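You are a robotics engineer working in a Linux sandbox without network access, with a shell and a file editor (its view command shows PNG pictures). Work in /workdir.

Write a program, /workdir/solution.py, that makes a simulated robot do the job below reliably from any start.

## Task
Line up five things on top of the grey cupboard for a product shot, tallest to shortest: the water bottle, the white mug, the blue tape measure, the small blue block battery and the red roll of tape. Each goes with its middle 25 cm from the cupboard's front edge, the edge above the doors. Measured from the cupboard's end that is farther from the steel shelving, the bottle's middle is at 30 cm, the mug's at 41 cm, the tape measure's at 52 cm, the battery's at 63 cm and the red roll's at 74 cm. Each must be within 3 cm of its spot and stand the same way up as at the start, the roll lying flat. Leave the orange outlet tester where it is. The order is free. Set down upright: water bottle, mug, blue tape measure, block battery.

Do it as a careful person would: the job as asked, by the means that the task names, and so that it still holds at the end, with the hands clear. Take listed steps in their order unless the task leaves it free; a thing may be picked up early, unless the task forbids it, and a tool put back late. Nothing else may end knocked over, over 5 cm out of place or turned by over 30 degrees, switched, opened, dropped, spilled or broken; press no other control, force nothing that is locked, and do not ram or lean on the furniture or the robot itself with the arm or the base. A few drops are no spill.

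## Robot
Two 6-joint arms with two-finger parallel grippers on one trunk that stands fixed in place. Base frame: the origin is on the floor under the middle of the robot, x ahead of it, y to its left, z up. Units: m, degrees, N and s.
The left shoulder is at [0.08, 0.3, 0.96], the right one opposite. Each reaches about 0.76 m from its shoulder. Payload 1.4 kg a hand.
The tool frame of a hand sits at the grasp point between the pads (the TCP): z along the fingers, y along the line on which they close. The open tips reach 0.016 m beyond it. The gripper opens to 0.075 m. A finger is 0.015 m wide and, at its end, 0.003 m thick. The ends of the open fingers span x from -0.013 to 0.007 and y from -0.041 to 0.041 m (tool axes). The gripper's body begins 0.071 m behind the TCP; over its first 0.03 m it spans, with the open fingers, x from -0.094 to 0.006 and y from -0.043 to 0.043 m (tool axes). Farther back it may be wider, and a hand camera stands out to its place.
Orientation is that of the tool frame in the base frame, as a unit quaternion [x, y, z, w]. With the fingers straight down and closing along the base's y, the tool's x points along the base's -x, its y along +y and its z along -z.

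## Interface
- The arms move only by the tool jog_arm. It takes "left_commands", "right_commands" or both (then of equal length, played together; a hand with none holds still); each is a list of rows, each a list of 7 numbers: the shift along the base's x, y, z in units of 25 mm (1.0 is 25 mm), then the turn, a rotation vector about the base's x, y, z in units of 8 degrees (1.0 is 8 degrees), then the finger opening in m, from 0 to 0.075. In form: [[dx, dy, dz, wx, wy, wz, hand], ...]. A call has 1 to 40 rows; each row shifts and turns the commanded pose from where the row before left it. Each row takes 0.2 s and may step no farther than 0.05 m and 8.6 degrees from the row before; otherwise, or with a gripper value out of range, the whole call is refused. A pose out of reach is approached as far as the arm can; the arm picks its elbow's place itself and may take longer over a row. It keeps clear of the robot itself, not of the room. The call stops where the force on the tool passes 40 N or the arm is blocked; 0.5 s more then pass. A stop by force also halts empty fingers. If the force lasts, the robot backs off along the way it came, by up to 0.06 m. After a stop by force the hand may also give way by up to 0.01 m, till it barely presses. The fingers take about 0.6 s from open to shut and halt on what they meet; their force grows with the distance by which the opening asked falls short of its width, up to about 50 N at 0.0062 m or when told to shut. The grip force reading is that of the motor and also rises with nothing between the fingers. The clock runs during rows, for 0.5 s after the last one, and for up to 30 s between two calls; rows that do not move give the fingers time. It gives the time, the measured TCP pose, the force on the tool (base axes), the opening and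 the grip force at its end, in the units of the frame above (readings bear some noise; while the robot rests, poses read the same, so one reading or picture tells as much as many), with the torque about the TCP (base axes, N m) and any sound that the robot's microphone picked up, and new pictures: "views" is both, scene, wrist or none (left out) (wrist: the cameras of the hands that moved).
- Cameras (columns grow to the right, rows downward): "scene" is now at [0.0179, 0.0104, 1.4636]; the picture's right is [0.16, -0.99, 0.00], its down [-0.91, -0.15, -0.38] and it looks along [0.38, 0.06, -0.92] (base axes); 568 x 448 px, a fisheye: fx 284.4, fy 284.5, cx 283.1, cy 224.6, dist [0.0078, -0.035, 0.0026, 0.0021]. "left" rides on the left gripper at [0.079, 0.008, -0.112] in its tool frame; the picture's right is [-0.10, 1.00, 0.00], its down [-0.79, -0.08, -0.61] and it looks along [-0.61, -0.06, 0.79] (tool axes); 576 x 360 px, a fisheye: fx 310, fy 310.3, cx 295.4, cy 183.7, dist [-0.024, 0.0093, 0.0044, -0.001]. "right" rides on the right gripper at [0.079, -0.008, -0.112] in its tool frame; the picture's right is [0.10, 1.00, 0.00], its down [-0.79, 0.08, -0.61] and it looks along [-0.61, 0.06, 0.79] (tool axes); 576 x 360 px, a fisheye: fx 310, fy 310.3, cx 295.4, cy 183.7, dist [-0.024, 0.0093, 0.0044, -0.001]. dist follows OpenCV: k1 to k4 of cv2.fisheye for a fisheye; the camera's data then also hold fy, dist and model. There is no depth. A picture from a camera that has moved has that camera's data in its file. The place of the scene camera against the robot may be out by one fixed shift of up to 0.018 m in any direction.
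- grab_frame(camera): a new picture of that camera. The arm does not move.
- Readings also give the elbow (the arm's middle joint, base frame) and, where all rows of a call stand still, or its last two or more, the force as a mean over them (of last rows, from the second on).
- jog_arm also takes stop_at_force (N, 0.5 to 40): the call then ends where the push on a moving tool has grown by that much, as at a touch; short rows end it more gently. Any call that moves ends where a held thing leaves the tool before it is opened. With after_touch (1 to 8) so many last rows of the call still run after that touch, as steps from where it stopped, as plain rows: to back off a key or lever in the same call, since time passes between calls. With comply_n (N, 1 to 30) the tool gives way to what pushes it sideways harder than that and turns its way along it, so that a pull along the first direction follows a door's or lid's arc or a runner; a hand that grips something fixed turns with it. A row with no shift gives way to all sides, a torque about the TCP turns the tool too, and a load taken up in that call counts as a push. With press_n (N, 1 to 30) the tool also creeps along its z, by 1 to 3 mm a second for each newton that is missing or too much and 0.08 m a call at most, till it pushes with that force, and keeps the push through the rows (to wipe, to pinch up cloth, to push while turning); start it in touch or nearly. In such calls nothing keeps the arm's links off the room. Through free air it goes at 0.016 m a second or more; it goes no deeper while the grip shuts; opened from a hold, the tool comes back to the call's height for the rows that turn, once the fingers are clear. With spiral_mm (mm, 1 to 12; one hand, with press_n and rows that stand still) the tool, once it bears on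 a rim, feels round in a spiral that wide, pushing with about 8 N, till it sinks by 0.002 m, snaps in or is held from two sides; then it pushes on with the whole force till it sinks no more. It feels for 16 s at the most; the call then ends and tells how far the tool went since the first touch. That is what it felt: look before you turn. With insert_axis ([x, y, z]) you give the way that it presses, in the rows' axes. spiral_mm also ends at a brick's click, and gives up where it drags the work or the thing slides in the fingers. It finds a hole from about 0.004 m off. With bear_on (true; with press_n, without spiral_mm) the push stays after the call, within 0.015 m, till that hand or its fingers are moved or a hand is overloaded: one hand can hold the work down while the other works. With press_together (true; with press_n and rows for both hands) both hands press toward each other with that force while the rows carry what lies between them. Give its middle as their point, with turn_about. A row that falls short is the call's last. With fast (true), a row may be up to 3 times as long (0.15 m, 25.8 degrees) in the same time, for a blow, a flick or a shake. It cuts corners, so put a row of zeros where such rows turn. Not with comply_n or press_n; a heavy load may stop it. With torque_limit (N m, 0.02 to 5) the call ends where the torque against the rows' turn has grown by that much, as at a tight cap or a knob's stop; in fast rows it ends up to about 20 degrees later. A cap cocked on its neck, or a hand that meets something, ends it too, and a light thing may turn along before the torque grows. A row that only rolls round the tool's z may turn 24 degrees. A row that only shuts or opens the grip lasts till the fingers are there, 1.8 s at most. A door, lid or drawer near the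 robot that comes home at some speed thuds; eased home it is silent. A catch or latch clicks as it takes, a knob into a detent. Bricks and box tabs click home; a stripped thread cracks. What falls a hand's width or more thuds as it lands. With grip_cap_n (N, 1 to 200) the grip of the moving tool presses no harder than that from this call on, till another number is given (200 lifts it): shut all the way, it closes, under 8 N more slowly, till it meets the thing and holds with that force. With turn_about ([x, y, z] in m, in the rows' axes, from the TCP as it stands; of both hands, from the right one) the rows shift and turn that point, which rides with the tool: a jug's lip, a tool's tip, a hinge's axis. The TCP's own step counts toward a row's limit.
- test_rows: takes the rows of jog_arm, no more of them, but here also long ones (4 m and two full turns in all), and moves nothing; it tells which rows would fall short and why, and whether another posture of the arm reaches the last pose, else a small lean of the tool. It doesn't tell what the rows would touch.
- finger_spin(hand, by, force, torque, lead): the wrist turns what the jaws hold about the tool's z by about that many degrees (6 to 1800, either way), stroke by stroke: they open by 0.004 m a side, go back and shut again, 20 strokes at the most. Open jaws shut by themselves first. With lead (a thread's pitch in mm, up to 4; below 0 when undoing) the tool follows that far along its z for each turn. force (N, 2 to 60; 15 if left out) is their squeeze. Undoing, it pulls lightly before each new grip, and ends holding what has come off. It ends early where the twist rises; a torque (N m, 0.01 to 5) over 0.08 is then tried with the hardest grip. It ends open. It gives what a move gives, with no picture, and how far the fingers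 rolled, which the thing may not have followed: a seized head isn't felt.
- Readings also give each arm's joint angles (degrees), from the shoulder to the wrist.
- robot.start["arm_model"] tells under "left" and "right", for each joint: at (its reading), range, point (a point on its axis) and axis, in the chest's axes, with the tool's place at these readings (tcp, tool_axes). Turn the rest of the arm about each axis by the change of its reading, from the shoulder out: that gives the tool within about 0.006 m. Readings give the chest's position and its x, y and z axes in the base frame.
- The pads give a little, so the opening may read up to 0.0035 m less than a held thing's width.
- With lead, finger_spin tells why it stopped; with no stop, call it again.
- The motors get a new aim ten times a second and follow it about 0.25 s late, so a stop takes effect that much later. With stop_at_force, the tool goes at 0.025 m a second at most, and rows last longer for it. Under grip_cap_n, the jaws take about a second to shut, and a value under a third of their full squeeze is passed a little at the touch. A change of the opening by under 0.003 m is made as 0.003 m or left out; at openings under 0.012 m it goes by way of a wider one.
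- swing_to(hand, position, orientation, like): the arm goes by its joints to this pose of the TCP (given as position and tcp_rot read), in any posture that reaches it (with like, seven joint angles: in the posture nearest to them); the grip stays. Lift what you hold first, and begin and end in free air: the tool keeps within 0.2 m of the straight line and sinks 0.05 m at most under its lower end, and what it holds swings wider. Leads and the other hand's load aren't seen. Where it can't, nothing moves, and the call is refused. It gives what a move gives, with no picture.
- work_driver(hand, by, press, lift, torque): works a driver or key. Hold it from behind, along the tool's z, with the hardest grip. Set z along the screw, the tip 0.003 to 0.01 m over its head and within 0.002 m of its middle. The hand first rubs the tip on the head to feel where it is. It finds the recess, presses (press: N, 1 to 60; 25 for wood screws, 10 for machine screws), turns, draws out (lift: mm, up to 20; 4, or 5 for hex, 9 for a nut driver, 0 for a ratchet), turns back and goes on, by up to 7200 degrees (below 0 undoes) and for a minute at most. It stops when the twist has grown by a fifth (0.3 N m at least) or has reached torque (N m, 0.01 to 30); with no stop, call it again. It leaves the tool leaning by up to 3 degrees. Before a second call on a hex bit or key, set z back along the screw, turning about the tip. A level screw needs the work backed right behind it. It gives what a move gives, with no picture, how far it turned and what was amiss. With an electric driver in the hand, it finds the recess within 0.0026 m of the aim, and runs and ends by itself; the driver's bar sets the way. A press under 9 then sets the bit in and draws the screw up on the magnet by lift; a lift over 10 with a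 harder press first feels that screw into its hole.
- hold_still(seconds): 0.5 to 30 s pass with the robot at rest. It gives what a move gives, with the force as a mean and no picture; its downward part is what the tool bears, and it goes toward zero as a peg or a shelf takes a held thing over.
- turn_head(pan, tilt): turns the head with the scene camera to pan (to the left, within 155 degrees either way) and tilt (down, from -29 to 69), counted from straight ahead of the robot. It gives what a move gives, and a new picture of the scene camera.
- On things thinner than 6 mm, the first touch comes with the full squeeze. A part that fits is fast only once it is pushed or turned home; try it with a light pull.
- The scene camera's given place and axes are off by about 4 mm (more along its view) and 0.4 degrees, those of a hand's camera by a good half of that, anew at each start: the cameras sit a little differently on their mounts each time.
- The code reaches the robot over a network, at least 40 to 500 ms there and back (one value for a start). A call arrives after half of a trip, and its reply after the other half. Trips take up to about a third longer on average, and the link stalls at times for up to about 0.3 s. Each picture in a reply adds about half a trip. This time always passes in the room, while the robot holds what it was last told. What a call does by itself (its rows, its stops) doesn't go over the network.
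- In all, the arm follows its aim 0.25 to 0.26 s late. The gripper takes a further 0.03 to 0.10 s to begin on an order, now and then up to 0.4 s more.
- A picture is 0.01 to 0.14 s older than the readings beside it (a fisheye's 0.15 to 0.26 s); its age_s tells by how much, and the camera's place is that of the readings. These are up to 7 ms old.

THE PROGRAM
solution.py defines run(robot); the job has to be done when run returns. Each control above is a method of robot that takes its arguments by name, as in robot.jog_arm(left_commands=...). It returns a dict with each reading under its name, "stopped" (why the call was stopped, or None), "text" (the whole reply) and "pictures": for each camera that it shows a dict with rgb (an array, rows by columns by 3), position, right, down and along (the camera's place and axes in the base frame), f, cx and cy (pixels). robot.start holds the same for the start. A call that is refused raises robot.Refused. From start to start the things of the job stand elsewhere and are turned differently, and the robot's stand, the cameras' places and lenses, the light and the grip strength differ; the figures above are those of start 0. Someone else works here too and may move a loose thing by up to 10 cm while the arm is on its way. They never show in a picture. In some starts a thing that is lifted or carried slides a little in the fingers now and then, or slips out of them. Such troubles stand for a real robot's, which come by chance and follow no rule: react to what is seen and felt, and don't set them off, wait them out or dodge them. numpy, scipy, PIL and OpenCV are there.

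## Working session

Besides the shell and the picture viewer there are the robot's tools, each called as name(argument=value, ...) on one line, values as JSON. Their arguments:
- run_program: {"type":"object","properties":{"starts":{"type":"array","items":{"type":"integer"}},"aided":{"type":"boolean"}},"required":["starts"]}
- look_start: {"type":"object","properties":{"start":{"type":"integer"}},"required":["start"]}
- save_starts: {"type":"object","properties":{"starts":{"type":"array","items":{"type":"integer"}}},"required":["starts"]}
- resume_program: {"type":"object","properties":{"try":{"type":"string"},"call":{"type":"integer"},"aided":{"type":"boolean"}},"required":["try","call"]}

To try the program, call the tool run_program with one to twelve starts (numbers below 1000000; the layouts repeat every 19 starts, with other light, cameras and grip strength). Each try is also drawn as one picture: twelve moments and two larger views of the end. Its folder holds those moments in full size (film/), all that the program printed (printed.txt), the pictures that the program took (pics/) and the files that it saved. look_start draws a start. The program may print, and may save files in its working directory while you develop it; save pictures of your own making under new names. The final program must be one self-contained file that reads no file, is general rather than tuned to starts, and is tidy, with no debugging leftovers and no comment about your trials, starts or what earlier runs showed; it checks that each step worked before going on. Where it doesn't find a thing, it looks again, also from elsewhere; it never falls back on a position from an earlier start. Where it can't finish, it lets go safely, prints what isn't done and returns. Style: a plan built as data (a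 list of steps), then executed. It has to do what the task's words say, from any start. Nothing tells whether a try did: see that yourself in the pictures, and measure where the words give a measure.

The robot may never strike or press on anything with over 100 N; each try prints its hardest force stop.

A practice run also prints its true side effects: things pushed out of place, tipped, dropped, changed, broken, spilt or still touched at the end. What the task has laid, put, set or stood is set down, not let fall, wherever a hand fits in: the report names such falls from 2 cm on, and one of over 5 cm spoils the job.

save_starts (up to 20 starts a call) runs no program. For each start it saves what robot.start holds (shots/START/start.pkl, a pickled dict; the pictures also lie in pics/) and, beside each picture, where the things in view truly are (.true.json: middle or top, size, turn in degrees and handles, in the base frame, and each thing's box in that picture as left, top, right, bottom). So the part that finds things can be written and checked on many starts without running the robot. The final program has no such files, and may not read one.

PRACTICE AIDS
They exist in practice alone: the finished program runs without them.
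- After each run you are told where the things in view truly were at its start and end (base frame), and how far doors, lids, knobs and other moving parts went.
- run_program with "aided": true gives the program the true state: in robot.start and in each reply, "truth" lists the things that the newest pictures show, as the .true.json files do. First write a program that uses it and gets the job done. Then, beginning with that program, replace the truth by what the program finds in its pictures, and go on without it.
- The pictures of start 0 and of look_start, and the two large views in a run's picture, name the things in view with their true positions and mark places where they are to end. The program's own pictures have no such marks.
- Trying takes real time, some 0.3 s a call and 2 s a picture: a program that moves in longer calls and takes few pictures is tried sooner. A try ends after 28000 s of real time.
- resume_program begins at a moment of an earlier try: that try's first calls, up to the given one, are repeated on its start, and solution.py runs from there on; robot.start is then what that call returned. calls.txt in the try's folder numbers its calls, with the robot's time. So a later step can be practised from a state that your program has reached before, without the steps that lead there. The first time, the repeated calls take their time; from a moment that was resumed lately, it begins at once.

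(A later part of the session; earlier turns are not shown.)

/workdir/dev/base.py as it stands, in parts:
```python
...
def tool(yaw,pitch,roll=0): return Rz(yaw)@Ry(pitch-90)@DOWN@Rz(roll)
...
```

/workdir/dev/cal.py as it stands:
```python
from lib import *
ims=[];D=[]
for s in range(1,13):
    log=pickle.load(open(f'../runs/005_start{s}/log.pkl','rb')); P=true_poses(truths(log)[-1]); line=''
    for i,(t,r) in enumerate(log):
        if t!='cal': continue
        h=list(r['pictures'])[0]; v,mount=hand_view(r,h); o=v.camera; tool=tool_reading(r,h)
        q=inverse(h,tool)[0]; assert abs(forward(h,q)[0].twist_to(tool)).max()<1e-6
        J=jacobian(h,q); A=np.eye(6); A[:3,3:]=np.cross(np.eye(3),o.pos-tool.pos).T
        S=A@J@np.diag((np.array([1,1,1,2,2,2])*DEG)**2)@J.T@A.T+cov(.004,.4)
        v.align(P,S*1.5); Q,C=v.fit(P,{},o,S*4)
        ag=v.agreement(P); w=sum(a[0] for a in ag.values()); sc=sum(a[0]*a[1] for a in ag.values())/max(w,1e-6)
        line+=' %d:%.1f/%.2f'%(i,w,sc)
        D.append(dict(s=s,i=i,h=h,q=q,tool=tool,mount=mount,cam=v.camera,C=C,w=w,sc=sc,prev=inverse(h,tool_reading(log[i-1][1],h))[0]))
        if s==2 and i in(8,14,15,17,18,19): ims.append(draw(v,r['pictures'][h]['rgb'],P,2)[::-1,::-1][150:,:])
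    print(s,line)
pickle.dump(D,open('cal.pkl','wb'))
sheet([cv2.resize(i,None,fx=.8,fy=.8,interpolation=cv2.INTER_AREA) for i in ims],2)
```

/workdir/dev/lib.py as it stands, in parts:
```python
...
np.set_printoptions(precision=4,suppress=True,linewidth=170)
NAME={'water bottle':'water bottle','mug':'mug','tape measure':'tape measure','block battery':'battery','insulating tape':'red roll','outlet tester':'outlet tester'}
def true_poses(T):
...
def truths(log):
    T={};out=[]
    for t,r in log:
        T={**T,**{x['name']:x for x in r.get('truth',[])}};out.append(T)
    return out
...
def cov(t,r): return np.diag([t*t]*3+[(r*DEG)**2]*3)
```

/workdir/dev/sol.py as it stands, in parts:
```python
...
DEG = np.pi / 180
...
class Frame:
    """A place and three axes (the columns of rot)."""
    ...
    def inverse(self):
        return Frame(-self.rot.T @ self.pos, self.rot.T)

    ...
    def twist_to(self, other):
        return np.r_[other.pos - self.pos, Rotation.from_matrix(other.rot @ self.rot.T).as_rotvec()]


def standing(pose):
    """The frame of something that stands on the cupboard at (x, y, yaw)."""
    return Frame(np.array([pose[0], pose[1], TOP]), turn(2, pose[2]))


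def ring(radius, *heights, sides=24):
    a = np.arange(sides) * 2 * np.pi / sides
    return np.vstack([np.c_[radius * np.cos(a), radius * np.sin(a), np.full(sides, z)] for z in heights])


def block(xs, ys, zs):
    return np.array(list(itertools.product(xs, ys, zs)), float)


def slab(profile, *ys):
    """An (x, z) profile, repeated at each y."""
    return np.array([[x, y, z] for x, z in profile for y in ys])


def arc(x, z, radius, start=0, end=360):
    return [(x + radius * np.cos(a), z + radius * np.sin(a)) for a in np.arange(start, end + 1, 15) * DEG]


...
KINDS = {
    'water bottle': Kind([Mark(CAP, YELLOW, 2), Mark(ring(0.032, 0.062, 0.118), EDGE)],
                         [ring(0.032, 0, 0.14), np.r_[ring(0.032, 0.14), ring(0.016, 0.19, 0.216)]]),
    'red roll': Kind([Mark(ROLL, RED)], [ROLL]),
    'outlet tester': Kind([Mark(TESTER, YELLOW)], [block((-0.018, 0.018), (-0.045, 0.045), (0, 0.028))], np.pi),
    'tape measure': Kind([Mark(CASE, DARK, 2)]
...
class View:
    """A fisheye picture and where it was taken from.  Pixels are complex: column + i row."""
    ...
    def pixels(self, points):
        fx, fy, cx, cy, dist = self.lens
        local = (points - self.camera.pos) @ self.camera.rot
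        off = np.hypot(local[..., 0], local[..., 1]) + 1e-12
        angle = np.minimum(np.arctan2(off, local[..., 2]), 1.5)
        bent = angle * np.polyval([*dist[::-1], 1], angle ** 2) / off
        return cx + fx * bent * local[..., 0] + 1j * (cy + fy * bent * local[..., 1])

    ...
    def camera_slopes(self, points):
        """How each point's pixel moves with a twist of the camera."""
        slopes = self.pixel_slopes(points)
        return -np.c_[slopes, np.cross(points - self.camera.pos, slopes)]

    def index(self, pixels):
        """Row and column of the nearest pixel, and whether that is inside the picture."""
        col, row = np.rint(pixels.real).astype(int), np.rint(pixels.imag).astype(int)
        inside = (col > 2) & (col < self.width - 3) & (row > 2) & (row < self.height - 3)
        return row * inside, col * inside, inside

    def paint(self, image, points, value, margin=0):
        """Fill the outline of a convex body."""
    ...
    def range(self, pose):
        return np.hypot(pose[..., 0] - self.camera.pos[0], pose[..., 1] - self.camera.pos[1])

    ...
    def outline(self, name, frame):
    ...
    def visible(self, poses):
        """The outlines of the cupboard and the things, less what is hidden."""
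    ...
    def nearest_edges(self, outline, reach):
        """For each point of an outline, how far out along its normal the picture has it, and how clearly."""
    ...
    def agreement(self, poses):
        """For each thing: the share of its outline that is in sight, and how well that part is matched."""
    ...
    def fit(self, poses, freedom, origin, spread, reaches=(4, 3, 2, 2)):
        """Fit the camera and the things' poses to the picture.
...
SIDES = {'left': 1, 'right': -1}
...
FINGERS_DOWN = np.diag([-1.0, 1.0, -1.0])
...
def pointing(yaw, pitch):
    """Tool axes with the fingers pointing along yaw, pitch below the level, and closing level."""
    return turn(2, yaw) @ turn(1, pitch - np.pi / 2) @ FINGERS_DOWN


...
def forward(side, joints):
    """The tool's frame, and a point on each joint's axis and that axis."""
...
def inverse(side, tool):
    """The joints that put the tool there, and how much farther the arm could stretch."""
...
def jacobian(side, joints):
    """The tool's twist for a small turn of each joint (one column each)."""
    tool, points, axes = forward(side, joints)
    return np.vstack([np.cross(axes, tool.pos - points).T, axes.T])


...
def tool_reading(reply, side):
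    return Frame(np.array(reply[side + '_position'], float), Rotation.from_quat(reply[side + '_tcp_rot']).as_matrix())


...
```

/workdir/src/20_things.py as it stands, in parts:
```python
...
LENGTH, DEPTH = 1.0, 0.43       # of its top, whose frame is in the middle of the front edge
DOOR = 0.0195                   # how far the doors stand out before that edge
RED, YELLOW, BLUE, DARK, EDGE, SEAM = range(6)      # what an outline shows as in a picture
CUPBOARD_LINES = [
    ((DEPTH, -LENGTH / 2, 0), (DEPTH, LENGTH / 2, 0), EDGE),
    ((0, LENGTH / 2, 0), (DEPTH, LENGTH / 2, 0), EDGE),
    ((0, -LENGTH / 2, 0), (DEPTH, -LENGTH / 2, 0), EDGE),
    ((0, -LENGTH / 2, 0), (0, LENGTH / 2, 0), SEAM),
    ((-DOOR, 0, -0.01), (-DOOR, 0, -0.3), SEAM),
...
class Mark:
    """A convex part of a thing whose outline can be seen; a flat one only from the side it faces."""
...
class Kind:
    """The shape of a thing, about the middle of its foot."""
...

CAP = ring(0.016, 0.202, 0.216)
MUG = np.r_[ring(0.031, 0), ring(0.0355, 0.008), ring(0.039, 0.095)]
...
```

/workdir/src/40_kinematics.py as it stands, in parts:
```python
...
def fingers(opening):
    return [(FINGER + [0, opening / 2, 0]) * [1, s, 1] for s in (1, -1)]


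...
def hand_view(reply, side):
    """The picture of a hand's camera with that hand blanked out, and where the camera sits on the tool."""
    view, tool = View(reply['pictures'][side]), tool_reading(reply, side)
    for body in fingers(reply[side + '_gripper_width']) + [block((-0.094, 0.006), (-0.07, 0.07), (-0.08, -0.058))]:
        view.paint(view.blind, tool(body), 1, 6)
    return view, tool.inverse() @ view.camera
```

View /workdir/pics/z.png

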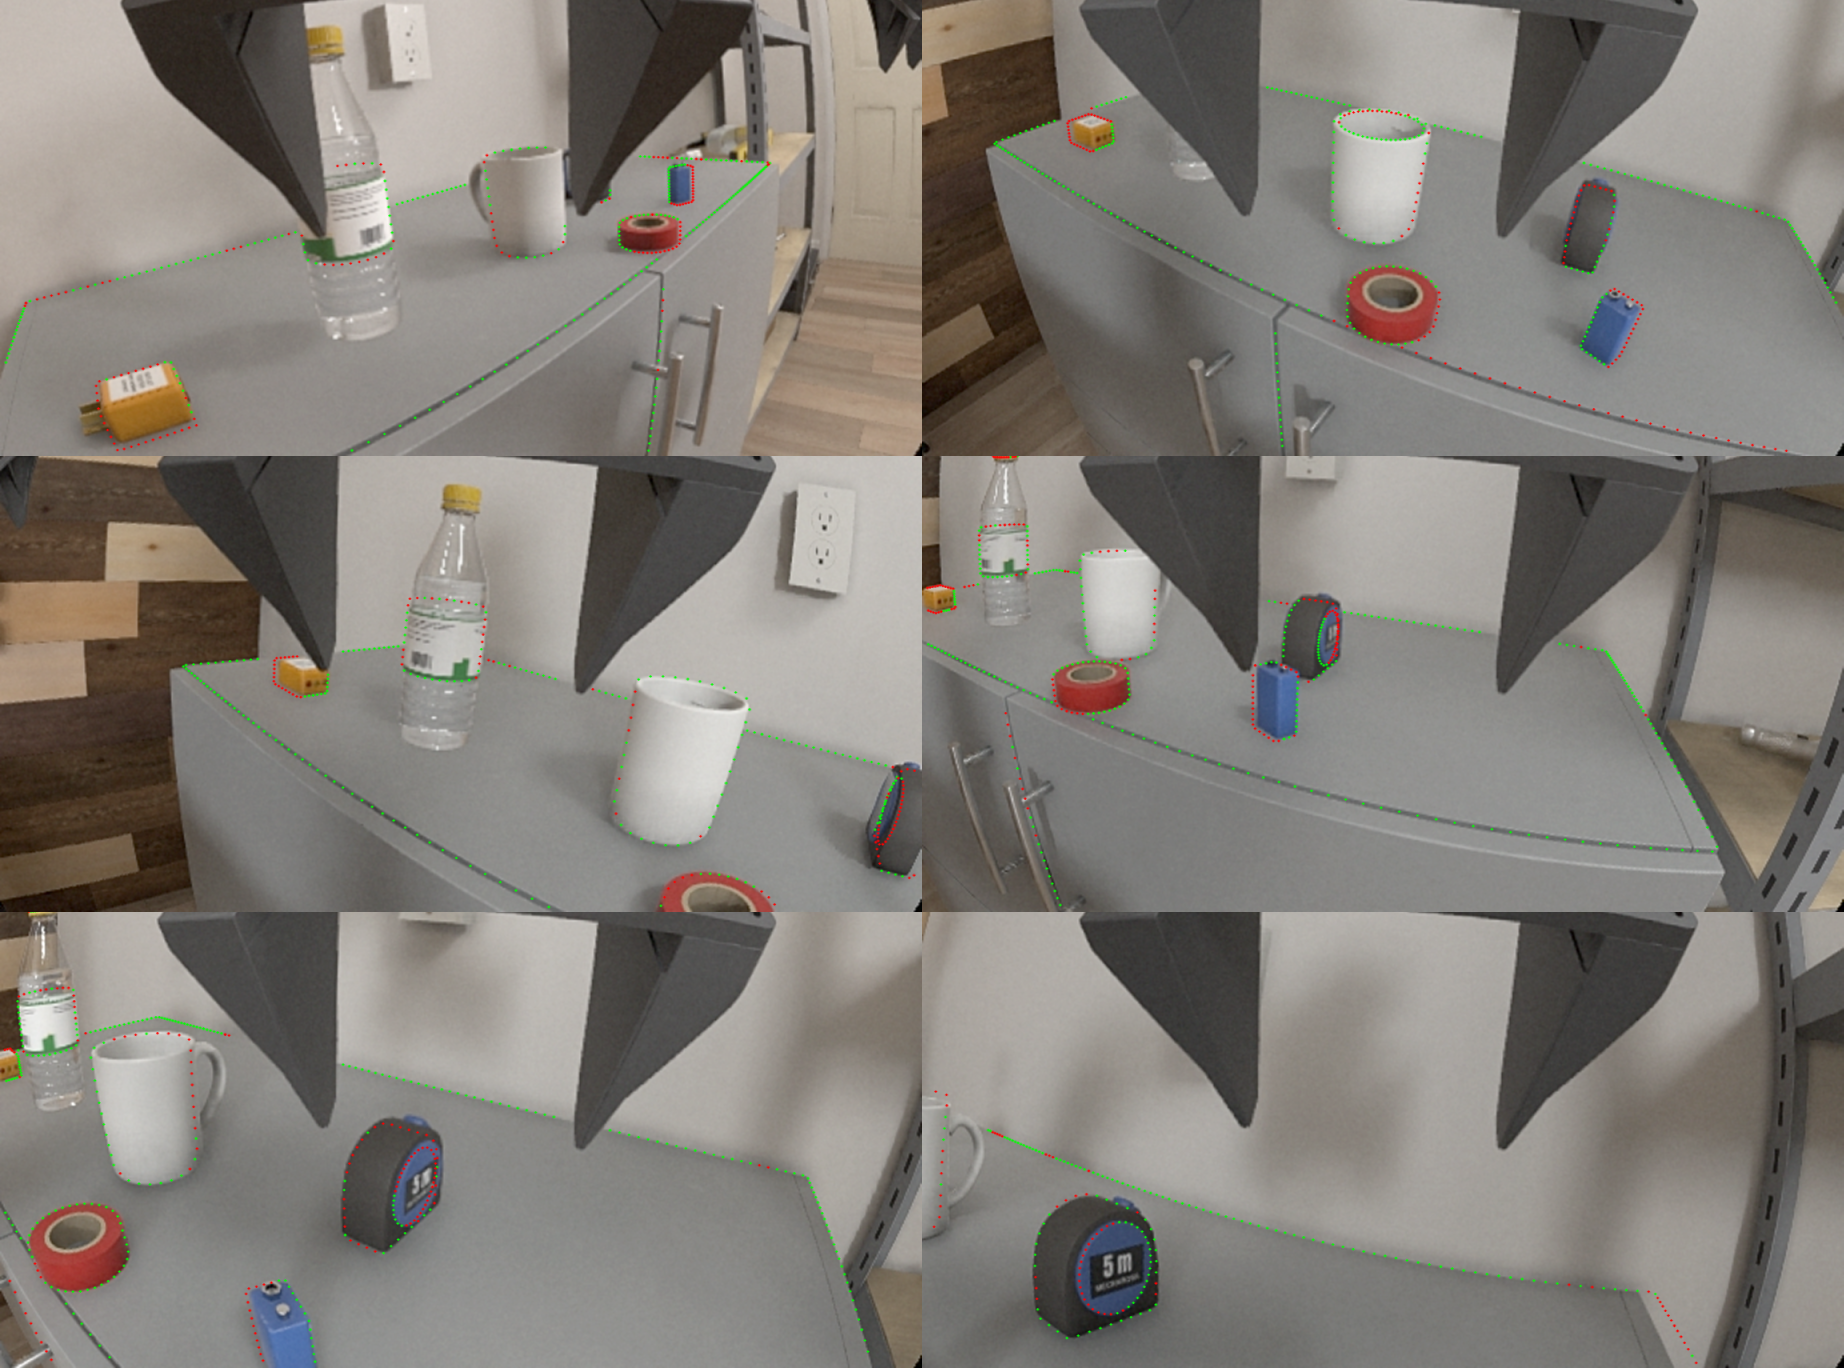

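```bash
cd /workdir/src; python3 - <<'E'
s=open('40_kinematics.py').read()
s=s.replace("""    for body in fingers(reply[side + '_gripper_width']) + [block((-0.094, 0.006), (-0.07, 0.07), (-0.08, -0.058))]:
        view.paint(view.blind, tool(body), 1, 6)""","""    palm = [block((-0.094, 0.006), (y, y + 0.01), (-0.08, -0.058)) for y in np.arange(-0.06, 0.06, 0.01)]
    for body in fingers(reply[side + '_gripper_width']) + palm:
        view.paint(view.blind, tool(body), 1, 5)""")
open('40_kinematics.py','w').write(s)
E
cd ../dev; cat > shape.py <<'E'
from lib import *
from scipy.optimize import least_squares
D=pickle.load(open('cal.pkl','rb'))
D=[d for d in D if d['s']<=7 and d['w']>1.2]
SH={'mug':([0,.039,.0365,.031,.095,.035],lambda p:[np.r_[ring(p[3],0),ring(p[2],.008),ring(p[1],p[4])]+[p[0],0,0],ring(p[5],p[4])+[p[0],0,0]]),
 'tape measure':([-.033,.031,-.001,.032,.032,.0135,.023,.016,0,.032],lambda p:[np.r_[slab([(p[0],0),(p[1],0)]+arc(p[2],p[3],p[4],0,180),-p[5],p[5]),slab(arc(p[8],p[9],p[6]),-p[7],p[7])],slab(arc(p[8],p[9],p[6]),-p[7]),slab(arc(p[8],p[9],p[6]),p[7])]),
 'battery':([.012,.008,0,.044],lambda p:[block((-p[0],p[0]),(-p[1],p[1]),p[2:4])]),
 'red roll':([.031,0,.019],lambda p:[ring(p[0],p[1],p[2])]),
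 'water bottle':([.016,.202,.216,.032,.062,.115],lambda p:[ring(*p[:3]),ring(*p[3:])]),
 'outlet tester':([.017,-.024,.024,0.002,.028],lambda p:[block((-p[0],p[0]),p[1:3],p[3:5])])}
par={n:np.array(v[0]) for n,v in SH.items()}
def apply():
    for n in SH:
        for m,pts in zip(KINDS[n].marks,SH[n][1](par[n])): m.points=pts
def dist(px,hullpx):
    h=hullpx[cv2.convexHull(np.float32(np.c_[hullpx.real,hullpx.imag]),returnPoints=False)[:,0]]
    t=np.roll(h,-1)-h; ok=abs(t)>1e-6; n=-1j*t[ok]/abs(t[ok])
    return ((px[:,None]-h[ok])*n.conj()).real.max(1)
for it in range(4):
    apply(); M={n:[] for n in SH}; cur=None; tot=[]; cup=[]
    for d in D:
        if cur!=d['s']: cur=d['s']; log=pickle.load(open(f'../runs/005_start{cur}/log.pkl','rb')); P=true_poses(truths(log)[-1])
        r=log[d['i']][1]; v,_=hand_view(r,d['h']); v.camera=d['cam']; v.fit(P,{},d['cam'],cov(.02,3)); d['cam']=v.camera
        ag=v.agreement(P); tot.append(ag)
        cover=v.cover(P)
        for n in SH:
            F=standing(P[n]); o=v.outline(n,F); row,col,ins=v.index(v.pixels(o.points)); vis=ins&(cover[row,col]>=v.range(P[n])-1e-4)
            off,cl=v.nearest_edges(o,4 if it<2 else 3); px=v.pixels(o.points)+off*o.normal; k=0
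            for j,m in enumerate(KINDS[n].marks):
                sight=v.camera.pos-F(m.points).mean(0)
                if m.facing is None or sight@F.rot@m.facing>0.25*np.linalg.norm(sight):
                    g=slice(k,k+40); k+=40; ok=vis[g]&(cl[g]>.5)
                    if ok.sum()>8 and v.range(P[n])<.42:
                        w=View.__new__(View); w.camera=v.camera; w.lens=v.lens; M[n].append((w,F,j,px[g][ok]))
    print(it,{n[:4]:round(np.average([a[n][1] for a in tot],weights=[a[n][0] for a in tot]),2) for n in tot[0]})
    for n in SH:
        def res(p):
            pts=SH[n][1](p/1000); return np.concatenate([dist(px,w.pixels(F(pts[j]))) for w,F,j,px in M[n]])
        par[n]=least_squares(res,par[n]*1000+1e-3,loss='cauchy',f_scale=1,diff_step=None,max_nfev=12).x/1000
for n in par: print(n,len(M[n]),(par[n]*1000).round(1))
E
time python3 shape.py
```

```text
0 {'wate': np.float64(0.55), 'cupb': np.float64(0.81), 'mug': np.float64(0.71), 'tape': np.float64(0.49), 'batt': np.float64(0.64), 'red ': np.float64(0.57), 'outl': np.float64(0.45)}
1 {'wate': np.float64(0.67), 'cupb': np.float64(0.82), 'mug': np.float64(0.75), 'tape': np.float64(0.61), 'batt': np.float64(0.74), 'red ': np.float64(0.74), 'outl': np.float64(0.56)}
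2 {'wate': np.float64(0.68), 'cupb': np.float64(0.82), 'mug': np.float64(0.76), 'tape': np.float64(0.7), 'batt': np.float64(0.75), 'red ': np.float64(0.76), 'outl': np.float64(0.56)}
3 {'wate': np.float64(0.69), 'cupb': np.float64(0.82), 'mug': np.float64(0.76), 'tape': np.float64(0.72), 'batt': np.float64(0.75), 'red ': np.float64(0.76), 'outl': np.float64(0.56)}
mug 31 [ 0.8 40.1 38.4 31.2 97.1 37.6]
tape measure 49 [-30.1  37.2   3.5  36.2  31.2  13.9  28.3  17.4  -1.2  35.1]
battery 23 [12.   7.7  2.2 44.8]
red roll 35 [30.1  1.8 20.7]
water bottle 32 [ 14.2 200.2 216.6  32.3  63.8 111.5]
outlet tester 28 [ 15.7 -26.   23.8   3.   27.4]
real	0m28.367s
user	0m29.477s
sys	0m0.303s
```

```bash
cd /workdir/src; python3 - <<'E'
s=open('20_things.py').read()
a=s.index('CAP = ring'); 
s=s[:a]+'''CAP = ring(0.0145, 0.199, 0.2155)
LABEL = ring(0.032, 0.0625, 0.110)
MUG = np.r_[ring(0.031, 0), ring(0.038, 0.008), ring(0.04, 0.0955)]
HANDLE = slab([(0.035, 0.02), (0.06, 0.035), (0.077, 0.06), (0.072, 0.082), (0.038, 0.088)], -0.006, 0.006)
DISC = arc(0.002, 0.0335, 0.026)
CASE = np.r_[slab([(-0.0305, 0), (0.036, 0)] + arc(0.002, 0.034, 0.032, 0, 180), -0.014, 0.014),
             slab(DISC, -0.0165, 0.0165)]
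BATTERY = block((-0.012, 0.012), (-0.0078, 0.0078), (0.0005, 0.0435))
ROLL = ring(0.0302, 0, 0.019)
TESTER = block((-0.016, 0.016), (-0.025, 0.025), (0.001, 0.026))

KINDS = {
    'water bottle': Kind([Mark(CAP, YELLOW, 2), Mark(LABEL, EDGE)],
                         [ring(0.032, 0, 0.14), np.r_[ring(0.032, 0.14), CAP]]),
    'red roll': Kind([Mark(ROLL, RED)], [ROLL]),
    'outlet tester': Kind([Mark(TESTER, YELLOW)], [TESTER * [1.1, 1.8, 1.1]], np.pi),
    'tape measure': Kind([Mark(CASE, DARK, 2)] + [Mark(slab(DISC, 0.0165 * s), BLUE, 0.5, (0, s, 0)) for s in (-1, 1)],
                         [CASE], np.pi),
    'battery': Kind([Mark(BATTERY, BLUE)], [BATTERY], np.pi),
    'mug': Kind([Mark(MUG, EDGE, 2), Mark(ring(0.036, 0.0955), EDGE, 1, (0, 0, 1))], [MUG, HANDLE]),
}
'''
s=s.replace('''    ((DEPTH, -LENGTH / 2, 0), (DEPTH, LENGTH / 2, 0), EDGE),
    ((0, LENGTH / 2, 0), (DEPTH, LENGTH / 2, 0), EDGE),
    ((0, -LENGTH / 2, 0), (DEPTH, -LENGTH / 2, 0), EDGE),
    ((0, -LENGTH / 2, 0), (0, LENGTH / 2, 0), SEAM),''','''    ((DEPTH, -LENGTH / 2, 0), (DEPTH, LENGTH / 2, 0), EDGE),
    ((0, LENGTH / 2, 0), (DEPTH, LENGTH / 2, 0), EDGE),
    ((0, -LENGTH / 2, 0), (DEPTH, -LENGTH / 2, 0), EDGE),
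    ((0, -LENGTH / 2, 0), (0, LENGTH / 2, 0), SEAM),''')
open('20_things.py','w').write(s)
E
cd ../dev; cat > lines.py <<'E'
from lib import *
D=pickle.load(open('cal.pkl','rb')); D=[d for d in D if d['s']<=8 and d['w']>3]
L=[[np.array(a,float),np.array(b,float),c] for a,b,c in sol.CUPBOARD_LINES]
for it in range(4):
    sol.CUPBOARD_LINES[:]=[(tuple(a),tuple(b),c) for a,b,c in L]
    H=np.zeros((15,15));g=np.zeros(15);cur=None
    for d in D:
        if cur!=d['s']: cur=d['s']; log=pickle.load(open(f'../runs/005_start{cur}/log.pkl','rb')); P=true_poses(truths(log)[-1])
        r=log[d['i']][1]; v,_=hand_view(r,d['h']); v.camera=d['cam']; v.fit(P,{},d['cam'],cov(.02,3)); d['cam']=v.camera
        o=v.visible(P); off,cl=v.nearest_edges(o,3); S=(v.camera_slopes(o.points)*o.normal.conj()[:,None]).real
        loc=o.points-standing(P['cupboard']).pos; cols=[S]
        for a,b,c in L:
            u=(b-a)/np.linalg.norm(b-a); on=(o.owner=='cupboard')&(np.linalg.norm(np.cross(loc-a,u),axis=1)<1e-5); cols.append(-S[:,:3]*on[:,None])
        S=np.hstack(cols); w=o.weight*cl**2/(1+off**2)**2; A=S.T*w@S+1e-3*np.eye(21); b=S.T*w@off
        K=A[6:,:6]@np.linalg.inv(A[:6,:6]); H+=A[6:,6:]-K@A[:6,6:]; g+=b[6:]-K@b[:6]
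    x=np.linalg.solve(H+1e4*np.eye(15),g).reshape(5,3)*1.3
    for l,dx in zip(L,x): l[0]+=dx;l[1]+=dx
for l in L: print(l[0],l[1])
E
time python3 lines.py
```

```text
[ 0.4302 -0.5    -0.0002] [ 0.4302  0.5    -0.0002]
[-0.      0.5013 -0.0004] [ 0.43    0.5013 -0.0004]
[ 0.     -0.4998 -0.0011] [ 0.43   -0.4998 -0.0011]
[-0.0008 -0.5    -0.0022] [-0.0008  0.5    -0.0022]
[-0.0186  0.0005 -0.01  ] [-0.0186  0.0005 -0.3   ]
real	0m23.341s
user	0m23.230s
sys	0m0.307s
```

```bash
cd /workdir/src; sed -i 's/((0, -LENGTH \/ 2, 0), (0, LENGTH \/ 2, 0), SEAM)/((-0.001, -LENGTH \/ 2, -0.002), (-0.001, LENGTH \/ 2, -0.002), SEAM)/; s/^DOOR = 0.0195 /DOOR = 0.019  /' 20_things.py; cd ../dev; python3 cal.py >/dev/null; cat > an.py <<'E'
from lib import *
np.set_printoptions(precision=2)
D=pickle.load(open('cal.pkl','rb'))
for s in (1,2,6):
  for h in SIDES:
    for d in D:
        if d['s']==s and d['h']==h and d['w']>1.2:
            T=d['cam']@d['mount'].inverse(); q=inverse(h,T)[0]
            print(s,h[0],d['i'],'tw',d['tool'].twist_to(T)*([1000]*3+[1/DEG]*3),'dq',(q-d['q'])/DEG,'sd',np.sqrt(np.diag(d['C']))[[0,1,2]]*1000)
E
python3 an.py
```

```text
1 l 7 tw [-3.88 -0.08  0.06 -0.62 -0.25 -0.04] dq [ 0.26 -1.11  1.02 -0.24  0.66 -0.03] sd [0.63 0.79 0.76]
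1 l 8 tw [-4.47  1.17 -0.32 -0.16 -0.   -0.22] dq [-0.06 -1.04  0.96  0.    0.21  0.01] sd [0.52 0.58 0.68]
1 l 9 tw [-3.16 -0.55  1.26 -0.65 -0.48 -0.29] dq [ 0.53 -0.89  0.73 -0.05  1.09  0.2 ] sd [0.92 0.56 0.59]
1 l 10 tw [-3.51  2.7   0.92 -0.78 -0.3   0.02] dq [ 0.71 -0.92  1.41 -0.56  1.05  0.2 ] sd [0.45 0.43 0.76]
1 l 11 tw [-2.43 10.15 -3.6  -0.52 -0.42 -0.61] dq [ 1.33 -0.08  1.31 -1.15  1.98  0.59] sd [0.82 0.98 0.49]
1 r 14 tw [-3.49  0.64  6.29 -1.21 -3.32  0.2 ] dq [ 1.31 -3.23  2.17 -2.06  2.    0.09] sd [0.36 0.63 0.63]
1 r 15 tw [-6.97  3.93  9.4  -0.29 -3.17 -0.29] dq [ 2.46 -2.93  1.66 -1.41  3.21  0.61] sd [0.47 0.67 0.78]
1 r 16 tw [-5.19  0.61  8.95 -1.43 -2.99 -0.06] dq [ 0.98 -3.95  2.2  -1.24  1.67 -0.4 ] sd [0.42 0.55 0.43]
1 r 17 tw [-6.28 -5.22  5.01 -2.6  -1.87  0.31] dq [-1.08 -2.67  2.21 -1.72  0.09 -1.9 ] sd [0.43 0.67 0.47]
1 r 18 tw [-4.09 -4.16  5.08 -2.01 -2.5   0.38] dq [-0.31 -4.39  6.78 -4.96  0.62 -1.25] sd [0.54 0.51 0.44]
1 r 19 tw [-5.63 -1.32  5.5  -2.15 -2.25 -0.23] dq [-0.16 -4.5   7.71 -5.77  0.63 -0.76] sd [0.63 1.07 0.48]
2 l 7 tw [ 2.56  3.88 -4.73  1.9   0.15 -1.87] dq [ 0.05  0.68  0.32 -0.36 -0.67  2.61] sd [0.66 0.77 0.82]
2 l 8 tw [ 4.12  4.72 -5.71  2.7  -0.66 -1.52] dq [ 0.27  0.94 -0.    0.01 -0.67  3.19] sd [0.5  0.65 0.63]
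2 l 9 tw [ 2.93 -1.72 -5.08  1.57 -0.35 -1.36] dq [-0.96  0.89  0.24 -1.   -0.89  1.47] sd [0.88 0.49 0.56]
2 l 10 tw [ 3.16  1.51 -3.75  1.41 -0.31 -1.33] dq [-0.17  1.04 -1.05  0.63 -0.56  2.04] sd [0.45 0.42 0.8 ]
2 l 11 tw [ 4.06  2.32 -5.2   1.85 -0.49 -0.02] dq [-0.14  1.15 -1.47  0.98 -0.95  2.04] sd [1.24 1.11 0.53]
2 r 14 tw [-2.08  0.9  -1.22 -2.02  0.17  2.41] dq [ 1.13  0.06  0.02  0.56  1.1  -2.09] sd [0.36 0.57 0.64]
2 r 15 tw [ 0.58 -1.35 -3.92 -2.73 -0.78  2.33] dq [ 0.45  0.55 -0.05  0.36  0.64 -3.3 ] sd [0.54 0.71 0.7 ]
2 r 16 tw [-1.06  2.96 -3.08 -2.55  0.6   1.84] dq [ 1.52  0.35  0.03  0.32  1.44 -2.16] sd [0.42 0.52 0.41]
2 r 17 tw [-1.56  4.7  -1.97 -1.16  0.36  2.25] dq [ 0.76 -0.52  0.71  0.38  0.25 -2.1 ] sd [0.37 0.5  0.47]
2 r 18 tw [-1.9   2.06 -1.92 -1.36  0.31  2.3 ] dq [ 0.43 -0.24  0.56  0.44  0.32 -2.47] sd [0.36 0.37 0.39]
2 r 19 tw [ 0.14  5.74 -5.33 -1.89  0.26  1.12] dq [ 0.87 -0.97  2.48 -1.14  1.03 -1.8 ] sd [0.71 1.59 0.59]
6 l 7 tw [ 4.08 -0.39 -3.78  0.83 -0.79 -2.13] dq [-0.19  0.19  0.88 -1.52  0.15  2.16] sd [0.84 0.94 1.18]
6 l 8 tw [ 2.6  -0.21 -3.15  1.42 -1.35 -1.91] dq [-0.19  0.23  0.7  -1.23 -0.11  2.56] sd [0.67 0.81 0.92]
6 l 9 tw [ 6.07 -2.52 -1.68  1.1  -1.48 -2.06] dq [-0.7   0.98  0.   -1.62  0.28  1.86] sd [1.21 0.52 0.72]
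6 l 10 tw [ 3.26 -0.4  -1.68  0.88 -1.85 -1.62] dq [-0.12 -0.28  1.18 -1.76  0.28  1.94] sd [0.47 0.45 1.14]
6 l 11 tw [-0.4  -1.65 -0.71  1.51 -1.86 -0.75] dq [-0.26 -1.04  2.49 -2.25 -0.16  1.83] sd [1.6  1.78 0.85]
6 r 14 tw [ 0.84 -0.37 -9.12  2.59  3.26 -2.15] dq [-1.65  2.24 -0.48  0.95 -2.38  1.86] sd [0.37 0.68 0.74]
6 r 15 tw [  3.08  -5.88 -12.52   1.28   4.14  -0.93] dq [-2.65  2.42 -0.64  1.28 -3.34  0.81] sd [0.86 1.02 1.06]
6 r 16 tw [  6.47   2.62 -12.61   3.59   2.73  -0.7 ] dq [-1.1   4.4  -1.45 -0.33 -2.6   2.35] sd [0.46 0.68 0.43]
6 r 17 tw [ 6.45  8.26 -7.39  5.5   1.23 -1.59] dq [ 0.32  2.86 -1.49  0.99 -2.29  3.97] sd [0.4  0.49 0.5 ]
6 r 18 tw [ 1.73  2.05 -7.34  4.5   2.62 -2.05] dq [-0.71  4.53 -6.41  4.65 -2.4   3.03] sd [0.44 0.33 0.44]
6 r 19 tw [  3.89   1.43 -10.2    5.48   2.34  -0.18] dq [-0.59  5.51 -8.22  5.51 -2.87  3.08] sd [0.59 1.17 0.87]
```

```bash
cd /workdir/dev; cat > an.py <<'E'
from lib import *
np.set_printoptions(precision=1)
D=pickle.load(open('cal.pkl','rb'))
U=np.array([1000]*3+[1/DEG]*3)
for s in range(1,13):
  for h in SIDES:
    E=[]
    for d in D:
        if d['s']==s and d['h']==h and d['w']>2.5:
            T=d['cam']@d['mount'].inverse(); e=d['tool'].inverse()@T
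            E.append(np.r_[e.pos,Rotation.from_matrix(e.rot).as_rotvec()]*U)
    E=np.array(E); print(s,h[0],len(E),E.mean(0),'sd',E.std(0,ddof=1))
E
python3 an.py
```

```text
1 l 4 [ 2.3 -1.4 -2.8  0.3 -0.5 -0.1] sd [1.3 0.7 0.8 0.1 0.3 0.2]
1 r 5 [-0.9  0.7 -8.3  1.7 -2.2 -1.6] sd [2.9 4.4 1.2 0.4 0.6 0.4]
2 l 4 [ 2.1  3.6  4.6 -0.3  0.8  2.3] sd [1.  2.5 1.  0.4 0.2 0.5]
2 r 5 [ 2.3  2.1  1.2 -0.   0.8 -2.9] sd [0.5 2.3 0.8 0.4 0.1 0.5]
3 l 4 [ 3.   3.5  6.3  0.9  2.7 -0. ] sd [2.5 4.5 1.6 1.  0.9 1.2]
3 r 5 [ 0.1  3.5 -4.5  0.2 -1.8 -4.2] sd [0.9 2.3 1.2 0.4 0.2 0.2]
4 l 5 [ 4.   3.8  3.9  0.4  1.9 -2.9] sd [2.9 3.2 1.2 0.6 0.4 0.9]
4 r 5 [ 5.5  1.9 -2.7 -0.4  0.9  0.1] sd [1.2 2.3 0.9 0.6 0.3 0.5]
5 l 4 [4.9 1.7 3.7 0.1 1.6 2.3] sd [1.8 3.8 1.2 0.7 0.4 0.8]
5 r 6 [ 5.4  2.8  0.5 -2.5  0.3 -1. ] sd [3.  2.2 1.1 0.5 1.1 0.8]
6 l 5 [-0.8  0.8  3.8  0.1 -0.5  2.5] sd [1.4 1.4 2.  0.3 0.2 0.1]
6 r 5 [ 4.   0.7  9.5 -2.4  1.7  3.9] sd [3.9 5.  2.4 0.7 1.  0.8]
7 l 4 [ 9.8  2.8  5.3  0.4  3.6 -3.4] sd [1.4 5.2 1.6 1.1 0.5 1.2]
7 r 5 [ 5.5  3.3  4.2  0.8  1.9 -1.3] sd [0.4 3.4 0.5 0.6 0.3 0.4]
8 l 5 [ 7.9  2.   1.4  1.4  2.1 -3.4] sd [3.6 3.6 3.2 0.8 0.8 1.1]
8 r 5 [-6.5  2.5 -4.   2.4 -1.6 -4.8] sd [3.3 2.9 1.4 0.3 1.1 0.4]
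9 l 4 [-4.3 -0.5 -3.9  0.4 -2.3 -0.2] sd [1.8 1.9 2.7 0.5 0.3 0.4]
9 r 5 [-5.5 -0.3 -5.6  1.9 -2.5 -5.3] sd [2.6 3.6 1.9 0.5 0.7 0.4]
10 l 4 [ 5.5 -1.3  3.  -1.3  1.3 -2.3] sd [0.3 2.5 1.2 0.5 0.6 0.4]
10 r 5 [ 4.2 -0.7 -9.8  0.5 -1.4 -1.2] sd [0.9 1.5 0.9 0.4 0.2 0.2]
11 l 4 [ 3.4 -0.6  0.2  0.1  0.5 -0.2] sd [1.3 1.7 1.6 0.3 0.2 0.4]
11 r 5 [ 8.   1.7  4.6 -2.7  3.8 -2.3] sd [4.7 6.9 2.4 1.1 1.2 1. ]
12 l 4 [ 0.7 -0.  -1.1 -2.4 -1.1 -1.7] sd [1.7 1.8 1.3 0.2 1.1 0.5]
12 r 5 [2.3 3.  3.4 0.4 1.2 0.3] sd [1.4 2.5 0.8 0.6 0.1 0.5]
```

```bash
cd /workdir/dev; cat > an.py <<'E'
from lib import *
from scipy.optimize import minimize
np.set_printoptions(precision=2)
D=pickle.load(open('cal.pkl','rb'))
U=np.array([1000]*3+[1/DEG]*3)
def blocks(d):
    h,q,T=d['h'],d['q'],d['tool']; J=jacobian(h,q); R=T.rot; Z=np.zeros((3,3)); I=np.eye(3)
    _,pts,ax=forward(h,q); com=T(np.array([0,0,-.1])); tau=np.cross(ax,com-pts)@[0,0,-1]
    qn=inverse(h,Frame(np.array([.4,.3*SIDES[h],.89]),FINGERS_DOWN))[0]
    mm=1e-3
    return {'j123':J[:,:3]*DEG,'j456':J[:,3:]*DEG,'toolt':np.r_[R,Z]*mm,'toolr':np.r_[Z,R]*DEG,'baset':np.r_[I,Z]*mm,'worldr':np.r_[Z,I]*DEG,
      'flex123':(J*tau)[:,:3]*DEG/.4,'flex456':(J*tau)[:,3:]*DEG/.1,'lash':J*np.sign(q-d['prev'])*DEG,'gain123':(J*(q-qn))[:,:3]*DEG,'gain456':(J*(q-qn))[:,3:]*DEG,
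      'n_j123':J[:,:3]*DEG,'n_j456':J[:,3:]*DEG,'n_t':np.r_[I,Z]*mm,'n_r':np.r_[Z,I]*DEG}
G=[]
for s in range(1,13):
  for h in SIDES:
    g=[d for d in D if d['s']==s and d['h']==h and d['w']>1.3]
    y=np.concatenate([d['tool'].twist_to(d['cam']@d['mount'].inverse())*U for d in g]); B=[blocks(d) for d in g]; K={}
    from scipy.linalg import block_diag
    for k in B[0]:
        M=[b[k]*U[:,None] for b in B]
        M=block_diag(*M) if k.startswith('n_') else np.vstack(M); K[k]=M@M.T
    C=[]
    for d in g:
        A=np.eye(6); A[:3,3:]=np.cross(np.eye(3),d['tool'].pos-d['cam'].pos).T; A=A*U[:,None]; C.append(A@d['C']@A.T)
    G.append((y,K,block_diag(*C)))
keys=list(G[0][1])
def nll(x):
    t=0
    for y,K,C in G:
        S=C*np.exp(2*x[-1])+sum(K[k]*np.exp(2*a) for k,a in zip(keys,x)); L=np.linalg.cholesky(S); r=np.linalg.solve(L,y); t+=.5*r@r+np.log(np.diag(L)).sum()
    return t
x=minimize(nll,np.r_[np.full(len(keys),-.7),0],method='L-BFGS-B',bounds=[(-5,3)]*(len(keys)+1)); print(x.fun,{k:round(float(np.exp(a)),2) for k,a in zip(keys+['C'],x.x)}); x=x.x
R=[]
for y,K,C in G:
    S=C*np.exp(2*x[-1])+sum(K[k]*np.exp(2*a) for k,a in zip(keys,x)); Si=np.linalg.inv(S); a=Si@y
    for i in range(0,len(y),6): R.append(np.linalg.solve(Si[i:i+6,i:i+6],a[i:i+6]))
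R=np.array(R); print('loo',R.std(0),np.abs(R).max(0),np.median(abs(R),0)*1.48)
E
time python3 an.py
```

```text
215.0817278773612 {'j123': 0.33, 'j456': 2.09, 'toolt': 2.22, 'toolr': 0.25, 'baset': 5.82, 'worldr': 0.5, 'flex123': 0.01, 'flex456': 0.37, 'lash': 0.06, 'gain123': 0.13, 'gain456': 0.06, 'n_j123': 0.04, 'n_j456': 0.01, 'n_t': 0.15, 'n_r': 0.01, 'C': 1.6}
loo [1.58 1.66 1.06 0.14 0.17 0.26] [7.45 7.12 3.29 0.52 0.4  1.  ] [1.   1.41 1.06 0.12 0.19 0.22]
real	0m2.659s
user	0m4.777s
sys	0m0.043s
```

```bash
cd /workdir/dev; cat > t2.py <<'E'
from lib import *
import base
exec(open('t_plan.py').read()) if os.path.exists('t_plan.py') else None
def plan():
    out=[]
    for h in SIDES:
        s=SIDES[h]; out+=[(h,[0.36,0.3*s,0.98],0,80),(h,[0.24,0.43*s,1.05],32*s,45)]
    out+=[None,None]
    for h in SIDES:
        s=SIDES[h]
        poses=[((0.36,0.25*s,1.05),-20*s,60),((0.38,0.12*s,1.02),-35*s,45),((0.39,0.3*s,0.95),-5*s if s<0 else -35,40)]
        if s<0: poses+=[((0.38,-0.47,1.0),10,50),((0.55,-0.42,1.02),20,55),((0.62,-0.5,1.025),15,33),((0.69,-0.36,1.04),0,28)]
        else: poses+=[((0.55,0.3,1.0),-45,45),((0.70,0.28,1.0),-40,20)]
        out+=[(h,*p) for p in poses]+[(h,[0.4,0.35*s,1.08],0,40),(h,[0.24,0.43*s,1.05],32*s,45)]
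    return out
np.set_printoptions(precision=2)
U=np.array([1000]*3+[1/DEG]*3);X=[];Y=[]
for s in range(1,13):
    log=pickle.load(open(f'../runs/005_start{s}/log.pkl','rb'))
    for h in SIDES:
        X.append(Frame(np.array([.4,.3*SIDES[h],.89]),FINGERS_DOWN).twist_to(tool_reading(log[0][1],h))*U)
        Y.append(np.mean([Frame(np.array(pl[1]),pointing(pl[2]*DEG,pl[3]*DEG)).twist_to(tool_reading(r,h))*U for pl,(t,r) in zip(plan(),log[1:]) if pl and pl[0]==h],0))
X=np.array(X);Y=np.array(Y); print(X.mean(0),X.std(0)); print(Y.mean(0),Y.std(0)); print([np.polyfit(X[:,i],Y[:,i],1).round(2) for i in range(6)],[np.corrcoef(X[:,i],Y[:,i])[0,1].round(2) for i in range(6)])
st=log[0][1]; print([k for k in st]); m=st['arm_model']['right']
print({k:(v if k!='joints' else [(j['at'],j['range']) for j in v]) for k,v in m.items()})
print(log[7][1]['text'][:900])
E
python3 t2.py
```

```text
[-2.33 -0.45 -4.45 -0.12 -0.2  -0.04] [1.67 1.59 2.55 0.35 0.5  0.35]
[-0.26  0.43  1.83 -0.01 -0.15  0.04] [0.49 0.4  0.53 0.16 0.08 0.11]
[array([ 0.05, -0.15]), array([0.06, 0.45]), array([0.03, 1.99]), array([ 0.05, -0.01]), array([ 0.05, -0.14]), array([-0.17,  0.04])] [np.float64(0.17), np.float64(0.22), np.float64(0.16), np.float64(0.11), np.float64(0.29), np.float64(-0.51)]
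['stopped', 'text', 'clock', 'left_position', 'left_tcp_rot', 'left_ft_force', 'left_wrist_torque', 'left_gripper_width', 'left_grip_force', 'left_joint angles', 'left_elbow', 'right_position', 'right_tcp_rot', 'right_ft_force', 'right_wrist_torque', 'right_gripper_width', 'right_grip_force', 'right_joint angles', 'right_elbow', 'chest position', 'chest axes', 'head pan, tilt', 'truth', 'pictures', 'arm_model']
{'at': [-0.23, 26.7, 0.0, 93.36, 59.81, 90.34, -0.29], 'range': [[-148.0, 173.0], [-88.0, 118.0], [0.0, 0.0], [2.0, 175.0], [-88.0, 88.0], [2.0, 178.0], [-118.0, 118.0]], 'point': [[0.06, -0.3, -0.0409], [0.08, -0.3001, 0.0], [0.08, -0.3001, 0.0], [0.1986, -0.3005, 0.2359], [0.4407, -0.3015, 0.1651], [0.4804, -0.3017, 0.0912], [0.441, -0.3017, 0.0558]], 'axis': [[0.0, 0.0, 1.0], [0.004, 1.0, 0.0], [0.0, 0.0, 0.0], [0.004, 1.0, 0.0], [0.004, 1.0, 0.0], [-1.0, 0.004, -0.0023], [0.0023, -0.0059, -1.0]], 'slides': [False, False, False, False, False, False, False], 'tcp': [0.3973, -0.3025, -0.0753], 'tool_axes': [[-1.0, -0.0012, -0.0023], [-0.0012, 1.0, -0.0059], [0.0023, -0.0059, -1.0]]}
clock: 12.5
left_position: [0.3607, 0.2509, 1.0492]
left_tcp_rot: [0.162, 0.951, -0.043, 0.258]
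left_ft_force: [-2.1, 0.9, -3.1]
left_mean force: [-3.0, 0.94, -3.73]
left_wrist_torque: [0.0, -0.05, 0.07]
left_gripper_width: 0.0749
left_grip_force: 0.2
left_joint angles: [7.6, -9.2, 0.0, 99.6, 59.9, 84.1, -10.3]
left_elbow: [0.038, 0.3031, 1.221]
right_position: [0.2396, -0.4281, 1.0513]
right_tcp_rot: [0.255, 0.889, -0.106, 0.365]
right_ft_force: [1.7, 0.3, 1.6]
right_mean force: [1.04, 0.95, 1.44]
right_wrist_torque: [0.04, 0.03, -0.05]
right_gripper_width: 0.0749
right_grip_force: 0.1
right_joint angles: [-37.5, -40.6, 0.0, 122.8, 53.1, 86.3, -3.9]
right_elbow: [-0.0598, -0.2079, 1.161]
left joints allow a turn about the tool's z of: [110.0, -130.0]
chest position: [-0.0001, -0.0001, 0.96]
chest axes: [[1.0, 0.0, 0.0], [0.0, 1.0, 0.0], [0.0, 0.0, 1.0]]
head pan, tilt: [-25.0, 55.1]
```

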